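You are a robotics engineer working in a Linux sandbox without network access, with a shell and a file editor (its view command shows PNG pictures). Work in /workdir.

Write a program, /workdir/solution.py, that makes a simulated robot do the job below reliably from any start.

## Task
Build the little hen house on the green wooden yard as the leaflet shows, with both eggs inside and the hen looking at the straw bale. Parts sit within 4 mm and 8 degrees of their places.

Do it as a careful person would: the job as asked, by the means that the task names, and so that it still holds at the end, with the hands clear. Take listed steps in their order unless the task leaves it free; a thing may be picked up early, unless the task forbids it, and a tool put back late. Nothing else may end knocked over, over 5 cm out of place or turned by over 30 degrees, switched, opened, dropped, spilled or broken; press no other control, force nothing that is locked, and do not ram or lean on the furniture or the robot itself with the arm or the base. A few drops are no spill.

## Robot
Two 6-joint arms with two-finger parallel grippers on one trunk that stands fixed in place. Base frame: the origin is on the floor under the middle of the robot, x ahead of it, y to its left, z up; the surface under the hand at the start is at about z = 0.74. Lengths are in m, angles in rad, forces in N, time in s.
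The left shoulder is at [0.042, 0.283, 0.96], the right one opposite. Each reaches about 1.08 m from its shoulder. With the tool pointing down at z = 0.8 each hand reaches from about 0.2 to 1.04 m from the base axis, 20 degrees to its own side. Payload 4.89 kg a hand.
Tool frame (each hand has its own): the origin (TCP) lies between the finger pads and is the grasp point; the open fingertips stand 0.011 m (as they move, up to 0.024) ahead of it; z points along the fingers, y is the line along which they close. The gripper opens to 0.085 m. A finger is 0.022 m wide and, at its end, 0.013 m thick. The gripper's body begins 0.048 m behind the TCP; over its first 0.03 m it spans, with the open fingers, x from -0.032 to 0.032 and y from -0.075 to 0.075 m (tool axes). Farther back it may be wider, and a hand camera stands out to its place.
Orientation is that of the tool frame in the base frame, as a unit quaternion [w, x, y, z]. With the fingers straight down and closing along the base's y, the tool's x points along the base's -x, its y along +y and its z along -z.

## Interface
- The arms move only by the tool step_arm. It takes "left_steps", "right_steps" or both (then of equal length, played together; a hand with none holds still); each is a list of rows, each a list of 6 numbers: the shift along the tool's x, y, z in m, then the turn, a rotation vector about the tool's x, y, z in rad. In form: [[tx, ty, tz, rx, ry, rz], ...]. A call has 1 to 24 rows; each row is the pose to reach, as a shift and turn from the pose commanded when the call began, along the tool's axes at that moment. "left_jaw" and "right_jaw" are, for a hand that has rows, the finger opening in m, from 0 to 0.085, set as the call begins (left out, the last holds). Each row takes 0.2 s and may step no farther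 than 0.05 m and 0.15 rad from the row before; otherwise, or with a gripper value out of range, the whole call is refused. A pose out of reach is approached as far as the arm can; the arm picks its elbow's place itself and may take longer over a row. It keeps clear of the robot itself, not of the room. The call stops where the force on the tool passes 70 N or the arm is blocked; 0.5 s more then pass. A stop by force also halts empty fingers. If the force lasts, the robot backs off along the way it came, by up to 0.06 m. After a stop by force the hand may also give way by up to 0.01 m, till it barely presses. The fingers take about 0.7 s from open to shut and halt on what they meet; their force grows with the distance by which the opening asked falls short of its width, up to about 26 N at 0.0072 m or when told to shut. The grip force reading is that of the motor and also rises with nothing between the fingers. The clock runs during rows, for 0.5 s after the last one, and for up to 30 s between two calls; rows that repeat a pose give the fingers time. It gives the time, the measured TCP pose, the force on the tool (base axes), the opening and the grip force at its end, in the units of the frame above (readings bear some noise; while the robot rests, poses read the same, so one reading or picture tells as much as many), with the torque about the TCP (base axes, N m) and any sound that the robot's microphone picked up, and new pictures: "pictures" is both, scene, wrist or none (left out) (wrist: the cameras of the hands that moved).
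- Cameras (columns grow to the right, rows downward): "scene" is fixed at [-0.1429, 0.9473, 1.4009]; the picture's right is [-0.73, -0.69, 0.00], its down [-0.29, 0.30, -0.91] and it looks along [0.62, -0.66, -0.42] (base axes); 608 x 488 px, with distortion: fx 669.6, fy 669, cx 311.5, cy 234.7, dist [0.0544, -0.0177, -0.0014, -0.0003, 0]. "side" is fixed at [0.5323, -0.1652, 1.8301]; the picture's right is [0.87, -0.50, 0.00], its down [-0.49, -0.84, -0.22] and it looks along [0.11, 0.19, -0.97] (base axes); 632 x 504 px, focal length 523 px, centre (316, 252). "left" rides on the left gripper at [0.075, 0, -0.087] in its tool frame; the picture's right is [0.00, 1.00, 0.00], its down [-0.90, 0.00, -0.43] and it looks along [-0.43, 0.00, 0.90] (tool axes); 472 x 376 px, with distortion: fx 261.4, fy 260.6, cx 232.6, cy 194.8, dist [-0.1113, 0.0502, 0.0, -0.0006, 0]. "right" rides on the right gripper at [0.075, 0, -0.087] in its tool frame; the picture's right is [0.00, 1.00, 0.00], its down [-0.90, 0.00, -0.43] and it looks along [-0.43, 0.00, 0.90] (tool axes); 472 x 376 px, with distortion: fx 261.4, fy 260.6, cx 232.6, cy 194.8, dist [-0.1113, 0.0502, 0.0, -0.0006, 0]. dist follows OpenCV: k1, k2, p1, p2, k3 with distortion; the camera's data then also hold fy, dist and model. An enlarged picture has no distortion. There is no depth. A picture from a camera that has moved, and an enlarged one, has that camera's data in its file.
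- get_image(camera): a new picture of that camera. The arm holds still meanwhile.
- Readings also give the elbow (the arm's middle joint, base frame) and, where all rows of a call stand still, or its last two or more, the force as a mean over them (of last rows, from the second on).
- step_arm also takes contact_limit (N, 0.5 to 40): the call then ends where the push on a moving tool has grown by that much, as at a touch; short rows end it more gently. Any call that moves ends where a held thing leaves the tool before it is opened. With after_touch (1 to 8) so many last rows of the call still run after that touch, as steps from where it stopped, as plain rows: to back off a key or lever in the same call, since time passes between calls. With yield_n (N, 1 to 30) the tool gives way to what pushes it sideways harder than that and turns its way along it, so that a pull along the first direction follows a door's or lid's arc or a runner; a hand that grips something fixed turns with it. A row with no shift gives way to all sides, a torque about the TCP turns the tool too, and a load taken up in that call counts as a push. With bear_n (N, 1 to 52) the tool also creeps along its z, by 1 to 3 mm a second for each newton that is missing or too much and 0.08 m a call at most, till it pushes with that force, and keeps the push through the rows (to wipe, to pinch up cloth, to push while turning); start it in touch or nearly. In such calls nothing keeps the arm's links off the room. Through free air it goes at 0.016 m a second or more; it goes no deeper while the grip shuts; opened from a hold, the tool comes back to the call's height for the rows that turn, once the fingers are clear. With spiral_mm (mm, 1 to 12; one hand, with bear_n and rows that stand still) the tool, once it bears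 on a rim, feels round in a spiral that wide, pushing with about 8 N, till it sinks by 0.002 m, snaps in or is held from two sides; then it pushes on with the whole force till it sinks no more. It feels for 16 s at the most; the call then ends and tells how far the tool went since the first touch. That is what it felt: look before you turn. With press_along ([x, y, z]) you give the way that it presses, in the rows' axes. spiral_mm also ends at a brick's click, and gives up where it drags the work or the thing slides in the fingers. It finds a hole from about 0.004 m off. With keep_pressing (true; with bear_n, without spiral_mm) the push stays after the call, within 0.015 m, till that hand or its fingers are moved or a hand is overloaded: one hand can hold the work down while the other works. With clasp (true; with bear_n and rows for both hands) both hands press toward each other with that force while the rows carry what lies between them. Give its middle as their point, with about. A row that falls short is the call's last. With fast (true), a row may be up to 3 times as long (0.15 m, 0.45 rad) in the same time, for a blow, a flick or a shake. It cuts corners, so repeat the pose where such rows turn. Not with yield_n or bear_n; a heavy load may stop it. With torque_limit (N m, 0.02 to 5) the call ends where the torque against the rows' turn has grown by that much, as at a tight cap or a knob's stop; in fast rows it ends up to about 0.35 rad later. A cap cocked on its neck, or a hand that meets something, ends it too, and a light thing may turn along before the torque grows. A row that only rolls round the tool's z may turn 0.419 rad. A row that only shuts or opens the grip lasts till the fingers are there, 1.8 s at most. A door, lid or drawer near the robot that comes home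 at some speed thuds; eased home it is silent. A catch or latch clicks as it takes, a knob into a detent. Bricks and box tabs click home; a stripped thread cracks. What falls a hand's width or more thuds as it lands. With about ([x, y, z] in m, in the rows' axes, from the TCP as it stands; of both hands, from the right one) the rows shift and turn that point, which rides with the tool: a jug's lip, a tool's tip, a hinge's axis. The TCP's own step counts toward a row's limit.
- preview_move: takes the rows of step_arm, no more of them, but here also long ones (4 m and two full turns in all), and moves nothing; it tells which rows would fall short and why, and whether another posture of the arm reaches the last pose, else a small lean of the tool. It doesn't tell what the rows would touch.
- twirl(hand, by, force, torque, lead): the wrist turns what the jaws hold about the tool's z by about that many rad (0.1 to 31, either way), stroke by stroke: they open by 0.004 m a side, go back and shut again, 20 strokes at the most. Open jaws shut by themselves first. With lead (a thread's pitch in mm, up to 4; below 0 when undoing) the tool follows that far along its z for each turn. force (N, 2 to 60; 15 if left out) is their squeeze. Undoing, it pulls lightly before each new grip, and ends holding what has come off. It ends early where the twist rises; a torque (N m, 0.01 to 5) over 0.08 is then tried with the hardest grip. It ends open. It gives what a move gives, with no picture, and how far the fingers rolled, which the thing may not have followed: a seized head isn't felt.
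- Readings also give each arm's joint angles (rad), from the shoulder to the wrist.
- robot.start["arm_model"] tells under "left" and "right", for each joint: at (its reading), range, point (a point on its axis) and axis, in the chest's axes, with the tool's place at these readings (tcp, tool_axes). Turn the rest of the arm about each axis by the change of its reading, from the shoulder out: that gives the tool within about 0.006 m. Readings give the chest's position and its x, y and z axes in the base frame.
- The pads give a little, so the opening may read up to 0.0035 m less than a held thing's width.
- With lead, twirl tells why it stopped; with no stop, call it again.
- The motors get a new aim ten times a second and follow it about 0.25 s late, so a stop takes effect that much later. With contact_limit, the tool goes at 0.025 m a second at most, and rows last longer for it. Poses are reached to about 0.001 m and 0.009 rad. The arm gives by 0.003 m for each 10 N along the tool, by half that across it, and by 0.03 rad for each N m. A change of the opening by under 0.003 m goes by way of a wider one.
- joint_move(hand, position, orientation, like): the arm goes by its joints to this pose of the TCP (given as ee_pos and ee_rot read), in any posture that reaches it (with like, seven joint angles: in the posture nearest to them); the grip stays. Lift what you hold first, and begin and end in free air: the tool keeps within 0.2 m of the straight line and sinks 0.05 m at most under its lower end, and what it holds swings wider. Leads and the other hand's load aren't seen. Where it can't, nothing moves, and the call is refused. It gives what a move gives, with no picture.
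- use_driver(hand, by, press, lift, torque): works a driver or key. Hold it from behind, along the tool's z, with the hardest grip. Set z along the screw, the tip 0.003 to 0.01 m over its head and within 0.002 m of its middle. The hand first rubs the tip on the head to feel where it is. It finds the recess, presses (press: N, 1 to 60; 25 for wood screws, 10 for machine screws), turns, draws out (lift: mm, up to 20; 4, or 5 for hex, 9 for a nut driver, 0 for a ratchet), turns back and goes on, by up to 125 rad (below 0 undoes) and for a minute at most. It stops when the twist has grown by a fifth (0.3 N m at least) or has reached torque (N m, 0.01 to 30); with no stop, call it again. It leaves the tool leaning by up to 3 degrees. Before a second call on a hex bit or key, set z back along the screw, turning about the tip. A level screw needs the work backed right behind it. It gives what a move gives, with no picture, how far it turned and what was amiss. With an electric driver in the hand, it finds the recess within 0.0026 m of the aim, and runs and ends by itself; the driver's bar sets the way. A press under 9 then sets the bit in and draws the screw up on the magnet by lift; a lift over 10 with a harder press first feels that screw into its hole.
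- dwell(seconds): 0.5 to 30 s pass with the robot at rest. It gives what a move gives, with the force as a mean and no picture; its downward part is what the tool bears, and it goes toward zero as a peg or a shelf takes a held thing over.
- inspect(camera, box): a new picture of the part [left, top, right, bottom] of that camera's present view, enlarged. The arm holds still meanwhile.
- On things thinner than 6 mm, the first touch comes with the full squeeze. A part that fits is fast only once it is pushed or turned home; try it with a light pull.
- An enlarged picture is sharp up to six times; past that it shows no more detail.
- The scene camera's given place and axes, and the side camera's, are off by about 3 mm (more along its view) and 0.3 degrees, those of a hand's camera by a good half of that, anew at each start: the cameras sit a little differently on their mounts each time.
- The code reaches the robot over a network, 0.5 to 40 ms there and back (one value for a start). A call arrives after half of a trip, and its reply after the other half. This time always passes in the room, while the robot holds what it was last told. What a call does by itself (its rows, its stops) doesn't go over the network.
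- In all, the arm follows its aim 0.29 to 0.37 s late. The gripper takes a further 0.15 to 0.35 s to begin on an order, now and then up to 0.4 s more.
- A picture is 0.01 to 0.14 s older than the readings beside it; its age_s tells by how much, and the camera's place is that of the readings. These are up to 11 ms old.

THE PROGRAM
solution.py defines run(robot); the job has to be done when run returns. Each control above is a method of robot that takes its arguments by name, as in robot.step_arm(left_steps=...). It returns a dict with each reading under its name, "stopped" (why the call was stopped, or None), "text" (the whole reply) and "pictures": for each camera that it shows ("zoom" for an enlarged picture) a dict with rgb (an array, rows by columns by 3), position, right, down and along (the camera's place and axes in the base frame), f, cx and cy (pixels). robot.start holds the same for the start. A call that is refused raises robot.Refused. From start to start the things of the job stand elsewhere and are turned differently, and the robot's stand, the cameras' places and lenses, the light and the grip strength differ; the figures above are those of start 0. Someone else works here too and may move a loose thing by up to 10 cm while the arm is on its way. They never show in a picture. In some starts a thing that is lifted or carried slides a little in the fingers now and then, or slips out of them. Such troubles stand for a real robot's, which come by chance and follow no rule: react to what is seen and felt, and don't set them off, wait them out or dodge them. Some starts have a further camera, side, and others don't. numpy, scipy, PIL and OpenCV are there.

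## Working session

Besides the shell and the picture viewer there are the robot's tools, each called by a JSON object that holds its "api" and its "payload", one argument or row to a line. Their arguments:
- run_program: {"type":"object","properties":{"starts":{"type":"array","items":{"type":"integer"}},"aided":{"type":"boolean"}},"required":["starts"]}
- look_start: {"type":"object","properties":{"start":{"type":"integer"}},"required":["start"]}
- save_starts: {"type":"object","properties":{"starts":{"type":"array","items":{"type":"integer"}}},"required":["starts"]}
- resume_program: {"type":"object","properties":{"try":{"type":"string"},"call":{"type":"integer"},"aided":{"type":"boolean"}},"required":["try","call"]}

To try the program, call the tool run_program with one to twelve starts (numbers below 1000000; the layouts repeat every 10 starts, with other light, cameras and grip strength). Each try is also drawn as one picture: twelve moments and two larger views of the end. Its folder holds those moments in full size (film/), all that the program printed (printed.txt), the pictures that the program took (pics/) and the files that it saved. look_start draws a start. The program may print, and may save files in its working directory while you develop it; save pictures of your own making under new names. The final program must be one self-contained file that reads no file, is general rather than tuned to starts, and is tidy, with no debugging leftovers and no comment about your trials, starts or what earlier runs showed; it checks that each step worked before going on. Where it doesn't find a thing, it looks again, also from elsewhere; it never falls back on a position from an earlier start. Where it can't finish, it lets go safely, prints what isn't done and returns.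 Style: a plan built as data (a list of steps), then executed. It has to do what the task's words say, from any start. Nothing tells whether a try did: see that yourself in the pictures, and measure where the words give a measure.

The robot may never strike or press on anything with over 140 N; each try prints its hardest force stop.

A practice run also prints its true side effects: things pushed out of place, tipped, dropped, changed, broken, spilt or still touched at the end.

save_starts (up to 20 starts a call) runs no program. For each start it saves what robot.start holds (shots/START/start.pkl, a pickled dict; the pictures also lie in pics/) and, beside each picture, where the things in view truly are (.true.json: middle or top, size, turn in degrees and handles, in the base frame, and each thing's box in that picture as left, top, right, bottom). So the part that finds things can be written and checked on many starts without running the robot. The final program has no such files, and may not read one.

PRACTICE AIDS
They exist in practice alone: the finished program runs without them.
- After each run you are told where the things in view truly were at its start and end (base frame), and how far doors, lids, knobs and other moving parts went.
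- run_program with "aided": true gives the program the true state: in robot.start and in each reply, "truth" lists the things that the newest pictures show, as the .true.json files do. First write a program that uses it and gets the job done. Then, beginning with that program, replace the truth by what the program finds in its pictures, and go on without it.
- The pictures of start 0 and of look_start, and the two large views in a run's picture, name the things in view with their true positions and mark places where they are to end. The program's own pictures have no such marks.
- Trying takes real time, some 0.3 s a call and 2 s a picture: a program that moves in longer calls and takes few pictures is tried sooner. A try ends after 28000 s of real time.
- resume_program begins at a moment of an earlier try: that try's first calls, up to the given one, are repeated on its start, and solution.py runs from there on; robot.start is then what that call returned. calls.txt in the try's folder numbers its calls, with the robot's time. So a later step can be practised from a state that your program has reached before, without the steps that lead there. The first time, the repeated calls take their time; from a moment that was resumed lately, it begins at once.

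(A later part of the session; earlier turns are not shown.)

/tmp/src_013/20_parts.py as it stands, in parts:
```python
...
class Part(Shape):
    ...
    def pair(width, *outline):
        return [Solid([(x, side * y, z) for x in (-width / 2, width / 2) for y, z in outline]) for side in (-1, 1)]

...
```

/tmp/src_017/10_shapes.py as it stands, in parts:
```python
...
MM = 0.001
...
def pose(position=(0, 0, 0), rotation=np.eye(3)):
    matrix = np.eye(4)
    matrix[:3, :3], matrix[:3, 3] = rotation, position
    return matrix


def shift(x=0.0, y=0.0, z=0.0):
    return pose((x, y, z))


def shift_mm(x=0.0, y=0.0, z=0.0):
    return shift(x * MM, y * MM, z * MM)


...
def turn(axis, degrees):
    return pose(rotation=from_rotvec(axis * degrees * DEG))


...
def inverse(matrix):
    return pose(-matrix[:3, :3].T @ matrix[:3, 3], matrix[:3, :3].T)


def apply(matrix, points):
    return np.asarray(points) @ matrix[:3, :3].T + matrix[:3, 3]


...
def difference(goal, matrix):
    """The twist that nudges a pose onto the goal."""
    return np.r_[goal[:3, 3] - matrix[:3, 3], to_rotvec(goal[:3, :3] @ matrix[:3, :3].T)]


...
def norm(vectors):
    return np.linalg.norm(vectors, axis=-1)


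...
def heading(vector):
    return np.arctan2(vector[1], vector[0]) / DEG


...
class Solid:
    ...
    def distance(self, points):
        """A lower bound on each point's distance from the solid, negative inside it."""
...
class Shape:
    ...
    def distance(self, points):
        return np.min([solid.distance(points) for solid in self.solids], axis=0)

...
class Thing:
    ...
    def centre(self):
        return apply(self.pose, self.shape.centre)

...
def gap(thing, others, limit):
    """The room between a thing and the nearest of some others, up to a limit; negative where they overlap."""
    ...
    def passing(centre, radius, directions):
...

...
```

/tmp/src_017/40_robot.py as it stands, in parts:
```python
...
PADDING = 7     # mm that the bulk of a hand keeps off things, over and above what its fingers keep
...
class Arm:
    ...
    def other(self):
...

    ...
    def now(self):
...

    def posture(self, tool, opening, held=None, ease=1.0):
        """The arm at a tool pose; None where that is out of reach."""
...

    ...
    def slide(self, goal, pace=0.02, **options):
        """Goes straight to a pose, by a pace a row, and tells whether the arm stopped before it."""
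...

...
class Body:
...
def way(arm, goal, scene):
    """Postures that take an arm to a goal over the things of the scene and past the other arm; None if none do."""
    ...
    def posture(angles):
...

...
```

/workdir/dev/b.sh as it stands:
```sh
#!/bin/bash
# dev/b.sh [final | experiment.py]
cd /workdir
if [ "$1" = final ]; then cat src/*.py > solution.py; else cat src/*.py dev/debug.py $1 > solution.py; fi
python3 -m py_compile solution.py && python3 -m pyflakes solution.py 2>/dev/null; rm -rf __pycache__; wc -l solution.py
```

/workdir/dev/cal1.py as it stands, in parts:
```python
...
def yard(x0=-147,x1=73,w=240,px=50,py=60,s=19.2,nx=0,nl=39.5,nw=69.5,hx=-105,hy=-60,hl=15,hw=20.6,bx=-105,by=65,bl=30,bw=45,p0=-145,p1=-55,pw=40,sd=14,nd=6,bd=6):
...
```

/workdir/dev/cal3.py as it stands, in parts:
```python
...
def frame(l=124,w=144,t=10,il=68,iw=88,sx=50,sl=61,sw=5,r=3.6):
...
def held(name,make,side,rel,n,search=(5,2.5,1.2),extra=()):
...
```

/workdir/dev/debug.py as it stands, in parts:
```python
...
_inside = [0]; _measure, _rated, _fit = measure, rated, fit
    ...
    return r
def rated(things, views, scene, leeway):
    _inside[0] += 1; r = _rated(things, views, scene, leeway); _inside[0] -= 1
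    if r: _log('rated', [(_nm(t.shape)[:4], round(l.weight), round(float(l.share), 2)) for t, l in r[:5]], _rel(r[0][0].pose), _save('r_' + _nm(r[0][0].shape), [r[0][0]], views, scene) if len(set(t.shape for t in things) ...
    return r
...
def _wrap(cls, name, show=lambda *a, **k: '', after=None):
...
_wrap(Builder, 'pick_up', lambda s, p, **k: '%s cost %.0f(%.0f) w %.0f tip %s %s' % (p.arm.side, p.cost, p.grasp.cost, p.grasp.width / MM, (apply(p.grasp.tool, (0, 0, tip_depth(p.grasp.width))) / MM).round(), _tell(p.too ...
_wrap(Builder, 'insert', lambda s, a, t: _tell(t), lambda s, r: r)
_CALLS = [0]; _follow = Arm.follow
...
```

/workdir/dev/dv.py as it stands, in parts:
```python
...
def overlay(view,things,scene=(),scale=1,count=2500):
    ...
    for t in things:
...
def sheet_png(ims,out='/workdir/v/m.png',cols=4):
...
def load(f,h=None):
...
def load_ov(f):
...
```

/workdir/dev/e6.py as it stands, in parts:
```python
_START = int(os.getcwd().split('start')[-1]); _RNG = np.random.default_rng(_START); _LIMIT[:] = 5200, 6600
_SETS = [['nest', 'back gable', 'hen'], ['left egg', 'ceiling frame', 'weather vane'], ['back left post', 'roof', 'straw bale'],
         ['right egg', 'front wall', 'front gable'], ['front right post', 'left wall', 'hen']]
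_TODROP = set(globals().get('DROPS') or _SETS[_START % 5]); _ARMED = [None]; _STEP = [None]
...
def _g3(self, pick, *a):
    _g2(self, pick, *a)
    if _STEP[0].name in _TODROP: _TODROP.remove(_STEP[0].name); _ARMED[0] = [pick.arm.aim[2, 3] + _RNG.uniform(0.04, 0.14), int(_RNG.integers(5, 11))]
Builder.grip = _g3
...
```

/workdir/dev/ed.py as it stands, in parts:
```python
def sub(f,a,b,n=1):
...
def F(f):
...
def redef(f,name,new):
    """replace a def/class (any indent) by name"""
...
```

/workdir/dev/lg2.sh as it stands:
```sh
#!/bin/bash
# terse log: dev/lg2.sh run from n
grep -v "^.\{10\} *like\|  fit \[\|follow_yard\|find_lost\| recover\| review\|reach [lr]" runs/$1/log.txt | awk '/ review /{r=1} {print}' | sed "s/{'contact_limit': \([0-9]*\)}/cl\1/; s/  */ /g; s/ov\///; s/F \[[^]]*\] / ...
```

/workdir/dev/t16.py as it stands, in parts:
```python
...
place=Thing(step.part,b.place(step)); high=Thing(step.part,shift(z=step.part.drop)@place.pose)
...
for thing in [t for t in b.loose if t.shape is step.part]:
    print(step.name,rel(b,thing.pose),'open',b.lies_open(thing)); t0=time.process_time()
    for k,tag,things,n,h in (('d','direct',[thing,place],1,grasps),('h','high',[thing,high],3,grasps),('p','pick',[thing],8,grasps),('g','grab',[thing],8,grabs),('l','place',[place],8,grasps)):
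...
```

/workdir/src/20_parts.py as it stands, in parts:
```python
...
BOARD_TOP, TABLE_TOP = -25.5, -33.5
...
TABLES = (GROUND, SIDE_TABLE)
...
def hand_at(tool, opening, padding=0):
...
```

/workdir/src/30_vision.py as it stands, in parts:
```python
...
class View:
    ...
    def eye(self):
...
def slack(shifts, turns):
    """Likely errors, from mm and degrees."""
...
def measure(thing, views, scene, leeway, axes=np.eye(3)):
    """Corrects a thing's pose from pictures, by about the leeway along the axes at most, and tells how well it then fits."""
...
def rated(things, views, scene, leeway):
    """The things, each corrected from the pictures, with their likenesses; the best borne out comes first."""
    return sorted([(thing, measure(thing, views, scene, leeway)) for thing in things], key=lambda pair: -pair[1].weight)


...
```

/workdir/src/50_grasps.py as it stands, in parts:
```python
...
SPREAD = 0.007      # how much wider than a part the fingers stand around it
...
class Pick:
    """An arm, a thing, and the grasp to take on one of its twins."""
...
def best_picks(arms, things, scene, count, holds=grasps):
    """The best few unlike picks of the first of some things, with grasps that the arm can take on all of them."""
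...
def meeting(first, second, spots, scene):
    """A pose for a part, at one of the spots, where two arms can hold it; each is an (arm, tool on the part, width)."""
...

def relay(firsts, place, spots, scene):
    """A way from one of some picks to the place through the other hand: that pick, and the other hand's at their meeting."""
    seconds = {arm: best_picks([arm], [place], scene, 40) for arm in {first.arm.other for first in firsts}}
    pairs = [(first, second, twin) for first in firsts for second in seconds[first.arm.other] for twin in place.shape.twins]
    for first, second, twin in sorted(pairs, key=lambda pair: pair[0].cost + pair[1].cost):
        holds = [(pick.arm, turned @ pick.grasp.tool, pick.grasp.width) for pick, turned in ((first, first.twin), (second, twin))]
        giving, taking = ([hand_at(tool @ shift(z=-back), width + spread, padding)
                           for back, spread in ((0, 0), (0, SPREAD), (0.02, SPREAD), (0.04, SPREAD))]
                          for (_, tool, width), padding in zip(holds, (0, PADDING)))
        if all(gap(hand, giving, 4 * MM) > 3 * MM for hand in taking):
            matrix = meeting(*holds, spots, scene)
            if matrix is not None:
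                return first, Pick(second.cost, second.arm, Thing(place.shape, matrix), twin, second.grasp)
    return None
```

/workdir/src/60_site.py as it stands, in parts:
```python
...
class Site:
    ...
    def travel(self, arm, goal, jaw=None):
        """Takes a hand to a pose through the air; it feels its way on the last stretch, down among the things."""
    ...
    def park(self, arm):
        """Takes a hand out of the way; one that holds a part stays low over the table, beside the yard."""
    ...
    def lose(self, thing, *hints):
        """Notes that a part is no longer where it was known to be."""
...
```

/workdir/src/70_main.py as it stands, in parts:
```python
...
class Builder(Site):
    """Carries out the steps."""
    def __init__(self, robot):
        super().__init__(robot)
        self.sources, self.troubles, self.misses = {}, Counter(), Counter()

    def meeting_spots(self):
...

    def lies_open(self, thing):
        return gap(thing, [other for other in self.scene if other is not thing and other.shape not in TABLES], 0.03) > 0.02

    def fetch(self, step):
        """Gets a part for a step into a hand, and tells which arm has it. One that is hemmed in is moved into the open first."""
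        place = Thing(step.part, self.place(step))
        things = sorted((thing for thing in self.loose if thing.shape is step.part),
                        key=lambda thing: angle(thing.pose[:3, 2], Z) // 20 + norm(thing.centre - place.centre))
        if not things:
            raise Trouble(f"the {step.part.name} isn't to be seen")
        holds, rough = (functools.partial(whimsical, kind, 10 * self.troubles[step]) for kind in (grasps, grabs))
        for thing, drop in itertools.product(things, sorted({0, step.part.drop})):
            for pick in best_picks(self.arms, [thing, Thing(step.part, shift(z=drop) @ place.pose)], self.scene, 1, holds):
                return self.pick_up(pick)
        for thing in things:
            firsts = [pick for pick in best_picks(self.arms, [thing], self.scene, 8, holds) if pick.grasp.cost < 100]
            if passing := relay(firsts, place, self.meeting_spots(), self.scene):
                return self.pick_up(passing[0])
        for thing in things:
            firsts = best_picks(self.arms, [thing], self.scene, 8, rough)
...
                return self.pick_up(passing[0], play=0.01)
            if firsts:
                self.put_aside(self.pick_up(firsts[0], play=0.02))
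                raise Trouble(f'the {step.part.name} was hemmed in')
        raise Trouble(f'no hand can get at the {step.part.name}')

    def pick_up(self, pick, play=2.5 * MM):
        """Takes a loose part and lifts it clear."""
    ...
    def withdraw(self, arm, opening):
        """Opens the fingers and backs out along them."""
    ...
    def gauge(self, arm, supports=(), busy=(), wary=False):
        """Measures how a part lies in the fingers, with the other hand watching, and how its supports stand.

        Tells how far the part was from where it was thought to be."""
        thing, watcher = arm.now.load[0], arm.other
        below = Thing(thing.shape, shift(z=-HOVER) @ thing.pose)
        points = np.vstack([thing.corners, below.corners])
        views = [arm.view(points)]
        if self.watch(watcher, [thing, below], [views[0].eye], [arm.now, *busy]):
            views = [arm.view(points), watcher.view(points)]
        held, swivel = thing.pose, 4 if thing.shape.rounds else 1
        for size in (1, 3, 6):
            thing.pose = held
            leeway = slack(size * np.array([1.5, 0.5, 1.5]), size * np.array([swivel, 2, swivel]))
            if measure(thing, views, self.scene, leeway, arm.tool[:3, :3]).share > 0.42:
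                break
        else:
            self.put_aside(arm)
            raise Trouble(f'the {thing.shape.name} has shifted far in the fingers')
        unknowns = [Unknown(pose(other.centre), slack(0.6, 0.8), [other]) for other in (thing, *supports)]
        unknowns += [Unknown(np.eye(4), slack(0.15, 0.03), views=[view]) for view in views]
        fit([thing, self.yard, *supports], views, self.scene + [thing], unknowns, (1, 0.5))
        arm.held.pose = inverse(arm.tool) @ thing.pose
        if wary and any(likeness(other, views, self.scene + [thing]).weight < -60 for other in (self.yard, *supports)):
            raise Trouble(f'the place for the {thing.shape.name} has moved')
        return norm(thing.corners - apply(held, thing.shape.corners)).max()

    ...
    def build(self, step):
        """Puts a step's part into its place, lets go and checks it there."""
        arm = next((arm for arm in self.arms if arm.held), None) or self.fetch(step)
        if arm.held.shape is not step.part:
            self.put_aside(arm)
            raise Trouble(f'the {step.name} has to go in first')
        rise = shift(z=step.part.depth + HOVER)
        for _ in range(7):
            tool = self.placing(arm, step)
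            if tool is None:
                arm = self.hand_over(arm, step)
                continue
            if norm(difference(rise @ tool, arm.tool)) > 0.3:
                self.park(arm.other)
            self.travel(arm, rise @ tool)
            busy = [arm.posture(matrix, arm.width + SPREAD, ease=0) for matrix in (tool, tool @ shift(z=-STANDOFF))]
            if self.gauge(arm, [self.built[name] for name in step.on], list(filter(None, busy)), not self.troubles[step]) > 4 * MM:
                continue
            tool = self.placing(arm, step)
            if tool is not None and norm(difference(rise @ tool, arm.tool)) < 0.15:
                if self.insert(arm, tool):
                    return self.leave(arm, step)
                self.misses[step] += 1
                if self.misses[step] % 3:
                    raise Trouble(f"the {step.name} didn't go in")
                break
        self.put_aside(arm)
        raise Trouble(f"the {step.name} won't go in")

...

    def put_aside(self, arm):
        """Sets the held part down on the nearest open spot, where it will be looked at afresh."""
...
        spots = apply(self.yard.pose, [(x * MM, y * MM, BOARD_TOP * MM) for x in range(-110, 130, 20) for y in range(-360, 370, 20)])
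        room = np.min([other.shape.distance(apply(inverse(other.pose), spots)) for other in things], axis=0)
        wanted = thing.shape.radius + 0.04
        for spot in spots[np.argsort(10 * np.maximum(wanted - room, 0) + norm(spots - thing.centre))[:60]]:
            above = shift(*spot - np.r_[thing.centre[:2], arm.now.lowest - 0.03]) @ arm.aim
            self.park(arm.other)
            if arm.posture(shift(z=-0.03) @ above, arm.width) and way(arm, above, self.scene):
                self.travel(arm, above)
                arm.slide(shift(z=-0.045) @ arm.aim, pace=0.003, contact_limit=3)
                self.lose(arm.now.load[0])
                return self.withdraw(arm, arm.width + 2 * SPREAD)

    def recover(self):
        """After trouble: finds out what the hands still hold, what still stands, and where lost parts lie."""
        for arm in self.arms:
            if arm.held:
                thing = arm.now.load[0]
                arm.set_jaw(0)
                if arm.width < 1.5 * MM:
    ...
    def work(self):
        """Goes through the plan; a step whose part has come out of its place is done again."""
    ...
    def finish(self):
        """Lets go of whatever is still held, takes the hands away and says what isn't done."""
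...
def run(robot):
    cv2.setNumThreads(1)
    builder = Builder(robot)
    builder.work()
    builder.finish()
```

```bash
cd /workdir && cat > /tmp/p.py <<'E'
exec(open('/workdir/dev/ed.py').read())
redef('70','lies_open','')
sub('70',"\n\n\n    def fetch","\n\n    def fetch")
sub('70',"self.sources, self.troubles, self.misses = {}, Counter(), Counter()","self.sources, self.troubles, self.misses, self.cleared = {}, Counter(), Counter(), set()")
sub('70',"""            firsts = best_picks(self.arms, [thing], self.scene, 8, rough)
            if self.lies_open(thing) and (passing := relay(firsts, place, self.meeting_spots(), self.scene)):
                return self.pick_up(passing[0], play=0.01)
            if firsts:
                self.put_aside(self.pick_up(firsts[0], play=0.02))
""","""            firsts = [pick for arm in self.arms for pick in best_picks([arm], [thing], self.scene, 2, rough)]
            if step in self.cleared and (passing := relay(firsts, place, self.meeting_spots(), self.scene)):
                return self.pick_up(passing[0], play=0.01)
            if firsts:
                self.put_aside(self.pick_up(min(firsts, key=lambda pick: pick.cost), play=0.02))
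                self.cleared.add(step)
""")
redef('70','put_aside','''
    def put_aside(self, arm):
        """Sets the held part down on the nearest open spot, where it will be looked at afresh.

        One that is on its side is turned with its top toward the robot, so that a leaning hand can stand it up."""
        thing, things = arm.now.load[0], [other for other in self.scene if other.shape not in TABLES]
        grid = np.array([(x * MM, y * MM, BOARD_TOP * MM) for x in range(-110, 130, 20) for y in range(-360, 370, 20)])
        spots, fronts = (apply(self.yard.pose, grid - ahead * X) for ahead in (0, 0.06))
        room = np.min([other.shape.distance(apply(inverse(other.pose), points)) for other in things for points in (spots, fronts)], 0)
        order = np.argsort(10 * np.maximum(thing.shape.radius + 0.04 - room, 0) + norm(spots - thing.centre))
        up = thing.pose[:3, 2]
        self.park(arm.other)
        for yaw, spot in itertools.product([180 - heading(up)] * int(abs(up[2]) < 0.7) + [0], spots[order[:40]]):
            above = shift(*spot) @ turn(Z, yaw) @ shift(*-np.r_[thing.centre[:2], arm.now.lowest - 0.03]) @ arm.aim
            low = arm.posture(shift(z=-0.025) @ above, arm.width, arm.held)
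            if low and low.room(things, 2 * MM) > MM and way(arm, above, self.scene):
                self.travel(arm, above)
                arm.slide(shift(z=-0.045) @ arm.aim, pace=0.003, contact_limit=3)
                self.lose(arm.now.load[0])
                return self.withdraw(arm, arm.width + 2 * SPREAD)
''')
redef('50','relay','''
def relay(firsts, place, spots, scene):
    """A way from one of some picks to the place through the other hand: that pick, and the other hand's at their meeting."""
    for few, many in ((0, 40), (40, 250)):
        seconds = {arm: best_picks([arm], [place], scene, many)[few:] for arm in {first.arm.other for first in firsts}}
        pairs = [(first, second, twin) for first in firsts for second in seconds[first.arm.other] for twin in place.shape.twins]
        for first, second, twin in sorted(pairs, key=lambda pair: pair[0].cost + pair[1].cost):
            holds = [(pick.arm, turned @ pick.grasp.tool, pick.grasp.width) for pick, turned in ((first, first.twin), (second, twin))]
            giving, taking = ([hand_at(tool @ shift(z=-back), width + spread, padding)
                               for back, spread in ((0, 0), (0, SPREAD), (0.02, SPREAD), (0.04, SPREAD))]
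                              for (_, tool, width), padding in zip(holds, (0, PADDING)))
            if all(gap(hand, giving, 4 * MM) > 3 * MM for hand in taking):
                matrix = meeting(*holds, spots, scene)
                if matrix is not None:
                    return first, Pick(second.cost, second.arm, Thing(place.shape, matrix), twin, second.grasp)
    return None
''')
sub('70',"""    builder.work()
    builder.finish()""","""    try:
        builder.work()
    finally:
        builder.finish()""")
E
python3 /tmp/p.py; sed -i "s/,'open',b.lies_open(thing))/)/" dev/t16.py; dev/b.sh; sed -n 1,40p src/70_main.py; cat dev/e4.py
```

```text
2137 solution.py


# ---------------------------------------------------------------- building

class Builder(Site):
    """Carries out the steps."""

    def __init__(self, robot):
        super().__init__(robot)
        self.sources, self.troubles, self.misses, self.cleared = {}, Counter(), Counter(), set()

    def meeting_spots(self):
        return apply(self.yard.pose, list(itertools.product((-0.1, 0), (-0.2, 0, 0.2), (0.25,))))

    def fetch(self, step):
        """Gets a part for a step into a hand, and tells which arm has it. One that is hemmed in is moved into the open first."""
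        place = Thing(step.part, self.place(step))
        things = sorted((thing for thing in self.loose if thing.shape is step.part),
                        key=lambda thing: angle(thing.pose[:3, 2], Z) // 20 + norm(thing.centre - place.centre))
        if not things:
            raise Trouble(f"the {step.part.name} isn't to be seen")
        holds, rough = (functools.partial(whimsical, kind, 10 * self.troubles[step]) for kind in (grasps, grabs))
        for thing, drop in itertools.product(things, sorted({0, step.part.drop})):
            for pick in best_picks(self.arms, [thing, Thing(step.part, shift(z=drop) @ place.pose)], self.scene, 1, holds):
                return self.pick_up(pick)
        for thing in things:
            firsts = [pick for pick in best_picks(self.arms, [thing], self.scene, 8, holds) if pick.grasp.cost < 100]
            if passing := relay(firsts, place, self.meeting_spots(), self.scene):
                return self.pick_up(passing[0])
        for thing in things:
            firsts = [pick for arm in self.arms for pick in best_picks([arm], [thing], self.scene, 2, rough)]
            if step in self.cleared and (passing := relay(firsts, place, self.meeting_spots(), self.scene)):
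                return self.pick_up(passing[0], play=0.01)
            if firsts:
                self.put_aside(self.pick_up(min(firsts, key=lambda pick: pick.cost), play=0.02))
                self.cleared.add(step)
                raise Trouble(f'the {step.part.name} was hemmed in')
        raise Trouble(f'no hand can get at the {step.part.name}')

    def pick_up(self, pick, play=2.5 * MM):
def _load_state(b, f):
    s = pickle.load(open(f, 'rb')); mk = lambda k: Thing(globals()[k[0]], k[1])
    b.fixed, b.loose, b.built = [mk(k) for k in s['fixed']], [mk(k) for k in s['loose']], {n: mk(k) for n, k in s['built'].items()}; b.yard = b.fixed[0]
    for a, (aim, jaw, mount, gains, held, src) in zip(b.arms, s['arms']): a.mount, a.gains = mount, gains
def EXPERIMENT(b):
    import glob
    _load_state(b, sorted(glob.glob('/workdir/runs/013_start48/state_*'))[0])
    left, arm = b.arms
    thing = min((t for t in b.loose if t.shape is WINDOW_WALL), key=lambda t: t.centre[1])
    tool = lambda: min((thing.pose @ tw @ shift_mm(z=34 + 24.5) @ DOWN for tw in about_z(2)), key=lambda m: m[0, 0])
    b.park(left); b.travel(arm, tool() @ shift(z=-STANDOFF), 0.011)
    measure(thing, [arm.view(thing.corners)], b.scene, slack((2, 2, 0.7), (1.2, 1.2, 3)))
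    _log('watch', b.watch(left, [thing], [], [arm.now, arm.posture(tool(), 0.011)]))
    for rep in range(4):
        arm.settle(tool() @ shift(z=-STANDOFF), 1.2 * MM)
        stopped = arm.slide(arm.aim @ shift(z=STANDOFF), pace=0.004, contact_limit=4)
        _log(stopped, _rel(arm.tool), arm.body.reply['text'].replace('\n', ' | ')[-400:])
        if stopped:
            for k in range(4):
                arm.slide(arm.aim @ shift(z=0.001), rest=2); r = arm.body.reply
                _log(_rel(arm.tool), r['right_ft_force'], r['right_ft_torque'])
            pts = np.vstack([thing.corners, arm.tool[:3, 3] + 0.04 * Z])
            _save('contact', [thing, hand_at(arm.tool, arm.width)], [arm.view(pts), left.view(pts)], b.scene)
        arm.slide(arm.aim @ shift(z=-STANDOFF), pace=0.008, rest=2)
    b.finish = lambda: None
```

```bash
cd /workdir && for s in 70 71 72 73 74 75 76 77 78 79; do echo "$s: $(grep -v '^All parts' runs/017_start$s/printed.txt | uniq -c | sed 's/^ *//' | tr '\n' ';' | cut -c1-700)"; done; W=150 dev/lg2.sh 017_start71 "== front left post" 110 | grep -v "measure \(egg\|nest\|window\|plain\|door\|ceil\|YARD\|roof\|straw\|gable\)" | head -64
```

```text
70: 1 DEV DROP nest;1 nest: the nest slipped out of the fingers;1 DEV DROP gable;1 back gable: the gable slipped out of the fingers;1 DEV DROP hen;1 hen: the hen slipped out of the fingers;5 hen: the hen isn't to be seen;1 DEV SKIP hen;1 weather vane: the weather vane slipped out of the fingers;1 weather vane: the weather vane isn't where it was;1 No longer to be seen: hen.;
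71: 1 DEV DROP egg;1 left egg: the egg slipped out of the fingers;6 right egg: the egg was hemmed in;1 DEV SKIP right egg;1 front left post: the front left post didn't go in;1 front left post: the left hand has no free way;1 front left post: the front left post didn't go in;1 front left post: the front left post won't go in;1 DEV DROP ceiling frame;1 ceiling frame: the ceiling frame slipped out of the fingers;1 DEV DROP weather vane;1 weather vane: the weather vane slipped out of the fingers;1 No longer to be seen: right egg.;
72: 1 nest: the nest slipped out of the fingers;1 DEV DROP post;1 back left post: the post slipped out of the fingers;1 DEV DROP roof;1 roof: the roof slipped out of the fingers;1 DEV DROP straw bale;1 straw bale: the straw bale slipped out of the fingers;
73: 1 DEV DROP egg;1 right egg: the egg slipped out of the fingers;1 DEV DROP doorway wall;1 front wall: the doorway wall slipped out of the fingers;1 DEV DROP gable;1 front gable: the gable slipped out of the fingers;1 front gable: the fingers missed the gable;1 front gable: the gable was hemmed in;1 front gable: the left hand has no free way;1 weather vane: the weather vane was hemmed in;
74: 1 DEV DROP post;1 front right post: the post slipped out of the fingers;1 DEV DROP window wall;1 left wall: the window wall slipped out of the fingers;1 ceiling frame: the fingers missed the ceiling frame;1 DEV DROP hen;1 hen: the hen slipped out of the fingers;1 weather vane: the weather vane was hemmed in;
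75: 1 DEV DROP nest;1 nest: the nest slipped out of the fingers;1 DEV DROP gable;1 back gable: the gable slipped out of the fingers;1 DEV DROP hen;2 hen: the hen slipped out of the fingers;4 hen: the hen was hemmed in;1 DEV SKIP hen;1 weather vane: the weather vane was hemmed in;1 weather vane: the weather vane slipped out of the fingers;1 No longer to be seen: hen.;
76: 1 DEV DROP egg;1 left egg: the egg slipped out of the fingers;6 right egg: the egg was hemmed in;1 DEV SKIP right egg;1 DEV DROP ceiling frame;1 ceiling frame: the ceiling frame slipped out of the fingers;1 DEV DROP weather vane;1 weather vane: the weather vane slipped out of the fingers;1 No longer to be seen: right egg.;
77: 1 DEV DROP post;1 back left post: the post slipped out of the fingers;1 DEV DROP roof;1 roof: the roof slipped out of the fingers;1 DEV DROP straw bale;1 straw bale: the straw bale slipped out of the fingers;
78: 1 DEV DROP egg;1 right egg: the egg slipped out of the fingers;5 right egg: the egg isn't to be seen;1 DEV SKIP right egg;1 DEV DROP doorway wall;1 front wall: the doorway wall slipped out of the fingers;1 DEV DROP gable;2 front gable: the gable slipped out of the fingers;1 front gable: the gable was hemmed in;1 front gable: the fingers missed the gable;1 front gable: the gable was hemmed in;1 front gable: the fingers missed the gable;1 DEV SKIP front gable;1 No longer to be seen: front gable, right egg.;
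79: 1 DEV DROP post;1 front right post: the post slipped out of the fingers;5 front right post: the post isn't to be seen;1 DEV SKIP front right post;1 DEV DROP window wall;1 left wall: the window wall slipped out of the fingers;1 right wall: the place for the window wall has moved;1 front wall: the place for the doorway wall has moved;1 ceiling frame: the place for the ceiling frame has moved;1 DEV DROP hen;1 hen: the hen slipped out of the fingers;1 No longer to be seen: front right post.;
1858/ 548 build ======== front left post call 640
1858/ 548 pick_up left cost 66(21) w 18 tip [ 0. 0. 54.] lean 0>75 cam -180
1868/ 549 measure post share 0.76 w 142 [-39.8 177. -22.4] tilt 0.1 yaw 0.1 103_post
1879/ 549 move l cl20 tip [-40.3 178.2 13.5] tilt 0.2 yaw -0.0 w 18.1 
1879/ 549 pick_up -> width 18.1
1888/ 550 move l cl15 tip [-47.4 60.4 21. ] tilt 0.2 yaw -0.0 w 18.1 
1893/ 551 measure post share 0.71 w 266 [-46.6 60. 21. ] tilt 0.2 yaw -0.0 104_post
1893/ 552 insert lean 0>170 cam -180
1898/ 552 move l cl3 tip [-50.1 60.4 1. ] tilt 0.5 yaw -0.2 w 18.1 
1908/ 552 move l cl3 tip [-50.3 60.3 -2.6] tilt 0.4 yaw 0.2 w 18.1 
1909/ 552 move l cl6 tip [-50.4 60.3 -12.8] tilt 0.4 yaw 0.2 w 18.1 
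1911/ 552 move l cl6 tip [-50.3 60.4 -13.3] tilt 0.4 yaw 0.2 w 18.1 CONTACT
1912/ 552 move l cl12 tip [-50.4 60.5 -13.3] tilt 0.5 yaw 0.2 w 18.1 
1913/ 552 move l cl12 tip [-50.3 60.5 -13.4] tilt 0.5 yaw 0.2 w 18.1 
1916/ 552 insert -> False
1916/ 552 TROUBLE the front left post didnt go in
1952/ 561 measure post share 0.78 w 733 [ 50.3 -60. -17.9] tilt 0.0 yaw -0.3 107_post
1952/ 561 measure post share 0.77 w 679 [ 50.5 59.9 -18. ] tilt 0.2 yaw -0.4 108_post
1952/ 562 build ======== front left post call 687
1952/ 563 TROUBLE the left hand has no free way
1992/ 571 measure post share 0.78 w 736 [ 50.4 -59.9 -17.9] tilt 0.1 yaw -0.5 112_post
1992/ 572 measure post share 0.70 w 660 [ 50.3 59.9 -18. ] tilt 0.1 yaw -0.5 113_post
1992/ 573 build ======== front left post call 702
2002/ 573 move l cl15 tip [-49.7 61.3 19.5] tilt 0.1 yaw -0.3 w 18.1 
2005/ 574 measure post share 0.70 w 267 [-49.2 61.2 19.4] tilt 0.6 yaw -0.4 116_post
2005/ 575 insert lean 1>178 cam -179
2009/ 575 move l cl3 tip [-50.7 59.1 4. ] tilt 0.1 yaw -0.0 w 18.1 CONTACT
2011/ 575 insert -> False
2011/ 575 TROUBLE the front left post didnt go in
2049/ 583 measure post share 0.79 w 786 [ 50.1 -59.9 -17.6] tilt 0.1 yaw -0.4 119_post
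2049/ 584 measure post share 0.77 w 794 [ 49.9 59.9 -17.6] tilt 0.1 yaw -0.4 120_post
2049/ 585 build ======== front left post call 726
2058/ 585 move l cl15 tip [-49.1 58.8 20.7] tilt 0.2 yaw -0.1 w 18.1 
2069/ 587 measure post share 0.69 w 256 [-48.9 58.5 20.6] tilt 0.2 yaw 0.0 123_post
2069/ 588 insert lean 1>173 cam -180
2073/ 588 move l cl3 tip [-50.7 59.8 3.5] tilt 0.2 yaw -0.0 w 18.1 
2077/ 588 move l cl3 tip [-50. 60.2 -3.6] tilt 0.2 yaw -0.0 w 18.1 
2078/ 588 move l cl6 tip [-49.9 60.1 -12.6] tilt 0.4 yaw -0.0 w 18.1 
2079/ 588 move l cl6 tip [-49.6 60.2 -12.6] tilt 0.4 yaw -0.1 w 18.1 CONTACT
2080/ 588 move l cl12 tip [-49.6 60.1 -12.6] tilt 0.3 yaw -0.0 w 18.1 
2082/ 588 move l cl12 tip [-49.5 60.3 -12.8] tilt 0.1 yaw -0.0 w 18.1 
2084/ 588 insert -> False
2084/ 588 put_aside 
2099/ 589 move l cl15 tip [ 10.3 261.6 4. ] tilt 0.2 yaw -0.0 w 18.1 
2102/ 589 move l cl3 tip [ 9.5 260.9 -20.6] tilt 0.2 yaw -0.0 w 18.1 CONTACT
2106/ 589 TROUBLE the front left post wont go in
2156/ 601 find post
2156/ 608 rated [(post, 859, 0.64), (post, 578, 0.57), (post, 21, 0.36), (post, 14, 0.34), (post, -67, 0.19)] [ 8.5 260.8 -25.8] tilt 0.1 yaw -88.8 
2156/ 608 rated [(post, 854, 0.64)] [ 8.5 260.7 -25.9] tilt 0.1 yaw 1.2 
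2183/ 617 rated [(post, 531, 0.67), (post, 522, 0.67), (post, 298, 0.56), (post, 281, 0.55), (post, -3, 0.31)] [ 8.5 260.8 -25.7] tilt 0.1 yaw 90.9 
2183/ 618 rated [(post, 518, 0.66), (post, 510, 0.66), (post, 297, 0.56)] [ 8.5 260.8 -25.9] tilt 0.0 yaw 0.9 
2183/ 618 find -> True
2209/ 622 measure post share 0.67 w 445 [ 50. -60.2 -17.8] tilt 0.2 yaw -0.3 126_post
2209/ 622 measure post share 0.69 w 532 [ 50.2 59.7 -17.9] tilt 0.0 yaw 0.3 127_post
2209/ 623 build ======== front left post call 780
2209/ 624 pick_up left cost 76(33) w 18 tip [ 0. 0. 76.] lean 0>127 cam -180
2214/ 624 measure post share 0.78 w 143 [-114.7 176.4 -22. ] tilt 0.2 yaw 0.2 130_post
2229/ 624 move l cl20 tip [-114.7 175.8 15.3] tilt 0.5 yaw 0.2 w 18.1 
2229/ 624 pick_up -> width 18.1
2237/ 625 move l cl15 tip [-49.9 58.6 21.3] tilt 0.3 yaw 0.2 w 18.1 
2243/ 626 measure post share 0.77 w 374 [-50. 58.6 21.5] tilt 0.1 yaw -0.2 131_post
2243/ 627 insert lean 0>-100 cam -180
2247/ 627 move l cl3 tip [-49.9 61. 3.1] tilt 0.1 yaw -0.2 w 18.1 
2258/ 627 move l cl3 tip [-50.3 60.2 -4.5] tilt 0.1 yaw -0.2 w 18.1 
```

```bash
cd /workdir && cat > /tmp/t.py <<'E'
import re,glob,numpy as np
for f in sorted(glob.glob('/workdir/runs/01[67]_start*/log.txt')):
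    L=open(f).read().split('\n'); out=[]
    for i,l in enumerate(L):
        m=re.search(r'measure (.*) share (\S+) w (\S+) moved \[(.*?)\] \[(.*?)\].*ov/(\S+)',l)
        if m and any(' fit [' in x for x in L[i+1:i+2]) and 'YARD' not in l and 'RACK' not in l:
            d=np.array(m[4].split(),float); r=np.array(m[5].split(),float)
            if np.linalg.norm(d)>2.2 or np.linalg.norm(r)>4 and 'egg' not in l: out.append(f'{m[6]} s{m[2]} {d.round(1)} {r.round(0)}')
    print(f.split('/')[-2][:3],f.split('/')[-2][-2:],' | '.join(out))
E
python3 /tmp/t.py; cat > /tmp/t2.py <<'E'
exec(open('/workdir/dev/dv.py').read())
things,scene,vs=load_ov('/workdir/runs/017_start71/ov/104_post.pkl'); t=things[0]; p0=t.pose
for dz in (3,0,-3,-6,-9):
    t.pose=shift_mm(z=dz)@p0; r=measure(t,vs,scene,slack((1.5,.5,1.5),(1,2,1))); print(dz,r,(t.pose-p0)[:3,3]/MM)
t.pose=p0; sheet_png([overlay(v,[t],scene,2,900) for v in vs])
E
python3 /tmp/t2.py
```

```text
016 51 
016 52 
016 53 
016 55 
016 57 
016 59 107_roof s0.54 [-8.1 -0.4  0.2] [0. 0. 0.] | 117_hen s0.57 [ 2.1 -0.1 -2.6] [ 1. -0. -1.]
016 64 
016 66 
017 70 
017 71 151_doorway_wall s0.66 [-0.4  0.1  3.4] [-0.  0.  0.]
017 72 087_gable s0.74 [1.4 0.  4.5] [-0.  0. -0.]
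017 73 
017 74 118_gable s0.72 [0.2 0.3 4.9] [-0.  0.  0.]
017 75 072_window_wall s0.73 [ 2.4 -0.2 10.8] [0. 0. 0.] | 177_weather_vane s0.55 [-0.1  0.  -0.6] [ 4. -3. -1.]
017 76 
017 77 
017 78 
017 79 132_window_wall s0.64 [ 0.2 -0.2  3.6] [-0.  0. -0.] | 180_roof s0.58 [-8.3 -0.1  0.7] [ 0.  0. -0.] | 186_straw_bale s0.73 [1.9 0.1 3.8] [-1.  6. -1.]
3 Likeness(share=np.float64(0.6933159515042897), weight=np.float64(256.4657802108493)) [ 0.03 -0.02  1.13]
0 Likeness(share=np.float64(0.69929509058678), weight=np.float64(259.5745792521253)) [ 0.09 -0.04  0.06]
-3 Likeness(share=np.float64(0.7781280278420178), weight=np.float64(331.9895097381715)) [ 0.07  0.02 -4.82]
-6 Likeness(share=np.float64(0.7680140945336661), weight=np.float64(327.14489420310116)) [ 0.05  0.01 -4.96]
-9 Likeness(share=np.float64(0.7512180459738871), weight=np.float64(312.9417805712429)) [ 0.18 -0.06 -5.54]
```

View /workdir/v/m.png

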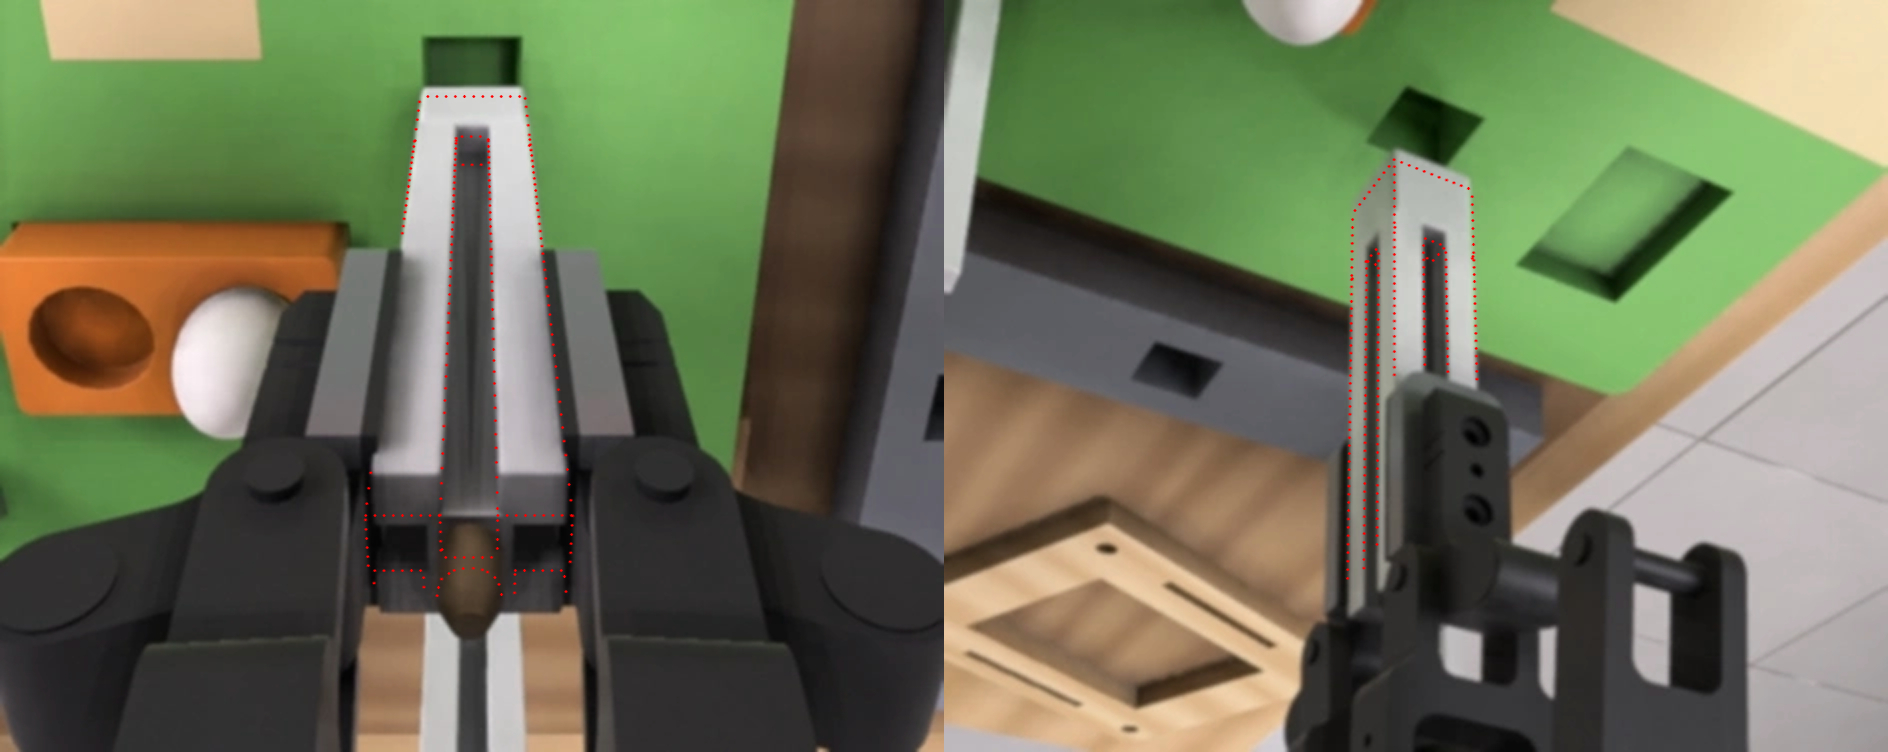

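```bash
cd /workdir && cat > dev/t18.py <<'E'
exec(open('/workdir/dev/dv.py').read())
import re; cv2.setNumThreads(1)
for f in sorted(glob.glob('/workdir/runs/01[67]_start*/log.txt'))[int(sys.argv[1])::2]:
    L=open(f).read().split('\n'); n=0
    for i,l in enumerate(L):
        m=re.search(r'measure (.*) share (\S+) w (\S+) moved \[(.*?)\] \[(.*?)\].*(ov/\S+)',l)
        if m and ' fit [' in L[i+1] and 'YARD' not in l and 'RACK' not in l:
            things,scene,vs=load_ov(os.path.dirname(f)+'/'+m[6]+'.pkl'); t=things[0]; p0=t.pose; n+=1
            R=vs[0].hands[vs[0].camera=='right'].pose[:3,:3]; sw=4 if t.shape.rounds else 1; res=[]
            for d in [(0,0,0),(0,0,4),(0,0,9),(-6,0,0),(6,0,0)]:
                t.pose=shift(*R@d*MM)@p0; r=measure(t,vs,scene,slack((1.5,.5,1.5),(sw,2,sw)),R); res.append((r.weight,r.share,(t.centre-apply(p0,t.shape.centre))@R/MM))
            far=[r for r in res if norm(r[2])>1.5]
            if far:
                w,s,d=max(far,key=lambda r:r[0])
                if w>res[0][0]*0.93: print(f.split('/')[-2],m[6],len(vs),'base %.0f %.2f'%res[0][:2],'far %.0f %.2f'%(w,s),d,flush=True)
    print('done',f.split('/')[-2],n,flush=True)
E
(timeout 560 python3 dev/t18.py 0 > /tmp/a.txt 2>&1 &  timeout 560 python3 dev/t18.py 1 > /tmp/b.txt 2>&1; wait); cat /tmp/a.txt /tmp/b.txt
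```

```text
done 016_start51 18
done 016_start53 19
done 016_start57 19
done 016_start64 19
017_start70 ov/045_egg 2 base 9 0.43 far 11 0.44 [-1.07 -0.11  1.48]
done 017_start70 18
done 017_start72 18
done 017_start74 21
done 017_start76 18
done 017_start78 17
done 016_start52 18
done 016_start55 17
done 016_start59 19
done 016_start66 20
017_start71 ov/104_post 2 base 259 0.70 far 324 0.77 [0.01 0.02 4.89]
017_start71 ov/116_post 2 base 262 0.70 far 342 0.78 [0.05 0.06 4.77]
017_start71 ov/123_post 2 base 259 0.69 far 336 0.77 [0.03 0.03 4.63]
done 017_start71 22
017_start73 ov/134_gable 1 base 42 0.69 far 48 0.72 [-0.6   0.02  2.03]
done 017_start73 19
done 017_start75 19
done 017_start77 19
017_start79 ov/203_hen 1 base 65 0.57 far 65 0.56 [-0.16 -0.04  2.04]
done 017_start79 24
```

```bash
cd /workdir && cat > /tmp/p.py <<'E'
exec(open('/workdir/dev/ed.py').read())
sub('70',"""        held, swivel = thing.pose, 4 if thing.shape.rounds else 1
        for size in (1, 3, 6):
            thing.pose = held
            leeway = slack(size * np.array([1.5, 0.5, 1.5]), size * np.array([swivel, 2, swivel]))
            if measure(thing, views, self.scene, leeway, arm.tool[:3, :3]).share > 0.42:
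                break
""","""        before, swivel = thing.corners, 4 if thing.shape.rounds else 1
        for size in (1, 3, 6):
            guesses = [Thing(thing.shape, arm.tool @ slide @ arm.held.pose) for slide in SLIDES]
            leeway = slack(size * np.array([1.5, 0.5, 1.5]), size * np.array([swivel, 2, swivel]))
            thing, seen = rated(guesses, views, self.scene, leeway, arm.tool[:3, :3])[0]
            if seen.share > 0.42:
                break
""")
sub('70',"return norm(thing.corners - apply(held, thing.shape.corners)).max()","return norm(thing.corners - before).max()")
sub('70',"class Builder(Site):","# How a part may have slid between the pads, in the tool frame.\nSLIDES = [shift_mm(x, 0, z) for x, z in ((0, 0), (0, 4), (0, 9), (-6, 0), (6, 0))]\n\n\nclass Builder(Site):")
sub('30',"def rated(things, views, scene, leeway):","def rated(things, views, scene, leeway, axes=np.eye(3)):")
sub('30',"measure(thing, views, scene, leeway)) for thing in things]","measure(thing, views, scene, leeway, axes)) for thing in things]")
sub('70',"if norm(difference(rise @ tool, arm.tool)) > 0.3:","if norm(difference(rise @ tool, arm.tool)) > 0.3 or not way(arm, rise @ tool, self.scene):")
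D='/workdir/dev/debug.py'
sub(D,"def rated(things, views, scene, leeway):\n    _inside[0] += 1; r = _rated(things, views, scene, leeway)","def rated(things, views, scene, leeway, axes=np.eye(3)):\n    _inside[0] += 1; r = _rated(things, views, scene, leeway, axes)")
sub(D,"_wrap(Builder, 'insert',","_wrap(Builder, 'gauge', after=lambda s, r: '%.1f' % (r / MM))\n_wrap(Builder, 'insert',")
E
python3 /tmp/p.py; grep -n "class Thing" -A12 src/10_shapes.py; grep -B8 -m1 "TROUBLE the fingers missed the ceil" runs/017_start74/log.txt | cut -c1-250; echo;  grep -B8 -m1 "TROUBLE the left hand has no free" runs/017_start73/log.txt | cut -c1-200; echo; grep -B5 -m1 "TROUBLE the fingers missed the gable" runs/017_start73/log.txt | cut -c1-250; echo;  grep -B6 -m1 "TROUBLE the fingers missed the weather" runs/016_start64/log.txt | cut -c1-250; echo; grep -B7 -m1 "TROUBLE the fingers missed the hen" runs/016_start55/log.txt | cut -c1-250
```

```text
188:class Thing:
189-    shape: Shape
190-    pose: np.ndarray
191-
192-    @property
193-    def centre(self):
194-        return apply(self.pose, self.shape.centre)
195-
196-    @property
197-    def corners(self):
198-        return apply(self.pose, self.shape.corners)
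199-
200-
1262/ 271   move r {'contact_limit': 6} tip [-50.4   0.1   1.8] tilt 0.1 yaw -89.9 F [-1.0, -0.8, -0.1] w 4.0 
1263/ 271   move r {'contact_limit': 6} tip [-50.3   0.2   0.2] tilt 0.1 yaw -89.9 F [0.1, -0.3, 2.9] w 4.0 
1263/ 271  insert -> True
1268/ 272  measure doorway wall share 0.64 w 319 moved [ 0.19 -0.29  0.12] [-0.31 -0.21  0.16] [-50.   -0.3   0.3] tilt 0.4 yaw -89.7 ov/095_doorway_wall
1268/ 272 build ======== ceiling frame call 532
1268/ 282  pick_up left cost 97(51) w 28 tip [48. -0.  4.] lean 0>-129 cam 85
1290/ 283   measure ceiling frame share 0.74 w 565 moved [ 0.34  0.31 -0.17] [-0.    0.15 -0.  ] [-58.7 314.2 -26. ] tilt 0.2 yaw -4.7 ov/096_ceiling_frame
1294/ 283   move l {'contact_limit': 4} tool [-107.1  318.6    7.1] tilt 179.8 yaw 85.4 F [-0.7, 0.1, 0.8] w 35.1 CONTACT
1299/ 283   TROUBLE the fingers missed the ceiling frame

1893/ 423    rated [('gabl', 562, 0.76)] [-114.4  345.5   15.7] tilt 145.9 yaw -44.7 ov/126_r_gable
1893/ 424    rated [('gabl', 556, 0.76), ('gabl', -466, 0.01)] [-114.4  345.5   15.7] tilt 145.9 yaw 135.3 ov/127_r_gable
1893/ 424   find -> True
1893/ 424  review 
1916/ 429   measure gable share 0.68 w 520 moved [ 0.03  0.03 -0.01] [ 0.2  -0.06  0.07] [50.7  0.3 90.2] tilt 0.3 yaw 90.3 ov/128_gable
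1916/ 430   measure ceiling frame share 0.63 w 1013 moved [-0.22 -0.24  0.15] [-0.22 -0.06  0.01] [ 0.6  0.3 80.3] tilt 0.2 yaw 0.1 ov/129_ceiling_frame
1916/ 430 build ======== front gable call 760
1916/ 433  pick_up left cost 128(40) w 4 tip [-11.   0.  18.] lean 71>135 cam 136
1916/ 436   TROUBLE the left hand has no free way

1627/ 346   measure ceiling frame share 0.59 w 893 moved [-0.27 -0.3  -0.12] [ 0.1  -0.18 -0.05] [ 0.7  0.5 80.2] tilt 0.1 yaw 0.2 ov/113_ceiling_frame
1627/ 346 build ======== front gable call 674
1627/ 357  pick_up left cost 95(57) w 68 tip [ 5. -1. 14.] lean 0>114 cam -60
1651/ 357   measure gable share 0.66 w 190 moved [0.33 0.3  0.12] [-0.26  0.15  0.05] [  77.6 -162.2   -4.4] tilt 94.4 yaw 161.2 ov/114_gable
1658/ 358   reach l off aim [-0.47  0.4   1.8 ]
1668/ 358   TROUBLE the fingers missed the gable

1532/ 387   move r {'contact_limit': 6} tip [-105.6  -60.3  -12.2] tilt 0.1 yaw 90.2 F [-0.1, 0.1, 0.8] w 14.2 CONTACT
1532/ 387  insert -> True
1536/ 388  measure hen share 0.56 w 132 moved [-0.13  0.13  0.02] [-0.38  0.36  0.05] [-105.9  -60.4  -12.1] tilt 0.4 yaw 90.3 ov/097_hen
1536/ 388 build ======== weather vane call 755
1536/ 421  pick_up right cost 88(61) w 13 tip [ 5.  3. 19.] lean 0>6 cam 180
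1580/ 422   measure weather vane share 0.78 w 108 moved [ 0.33  0.04 -0.41] [ 0.2 -0.2 -0.1] [ 185.5 -395.1  -25.5] tilt 68.2 yaw -150.5 ov/098_weather_vane
1599/ 422   TROUBLE the fingers missed the weather vane

2158/ 630   move r {'contact_limit': 6} tip [-104.9   64.6   -3.7] tilt 0.5 yaw -0.0 F [-0.9, 2.1, 0.9] w 43.9 
2159/ 630   move r {'contact_limit': 6} tip [-105.1   64.5   -7.8] tilt 0.3 yaw -0.1 F [-0.2, 1.2, 5.9] w 43.9 
2159/ 630  insert -> True
2164/ 630  measure straw bale share 0.83 w 97 moved [ 0.45  0.17 -0.2 ] [0.29 0.14 0.23] [-104.7   64.8   -8. ] tilt 0.4 yaw 0.2 ov/166_straw_bale
2164/ 630 build ======== hen call 891
2164/ 675  pick_up right cost 126(42) w 14 tip [-15.   0.  36.] lean 59>-89 cam 90
2210/ 675   measure hen share 0.62 w 62 moved [-0.32 -1.    0.28] [ 0.11  0.24 -0.45] [-117.6 -370.6  -19.8] tilt 1.3 yaw -90.3 ov/167_hen
2219/ 676   TROUBLE the fingers missed the hen
```

```bash
cd /workdir && python3 - <<'E'
s=open('dev/e6.py').read()
s=s.replace("""_SETS = [['nest', 'back gable', 'hen'], ['left egg', 'ceiling frame', 'weather vane'], ['back left post', 'roof', 'straw bale'],
         ['right egg', 'front wall', 'front gable'], ['front right post', 'left wall', 'hen']]""","""_SETS = [['left egg', 'back gable', 'hen'], ['right egg', 'front gable', 'hen'], ['left egg', 'back wall', 'front gable'],
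         ['right egg', 'back right post', 'front gable'], ['right egg', 'right wall', 'back gable']]""").replace("_RNG.uniform(0.04, 0.14)","_RNG.uniform(0.04, 0.1)")
open('dev/e6.py','w').write(s)
E
dev/b.sh dev/e6.py
```

```text
2177 solution.py
```

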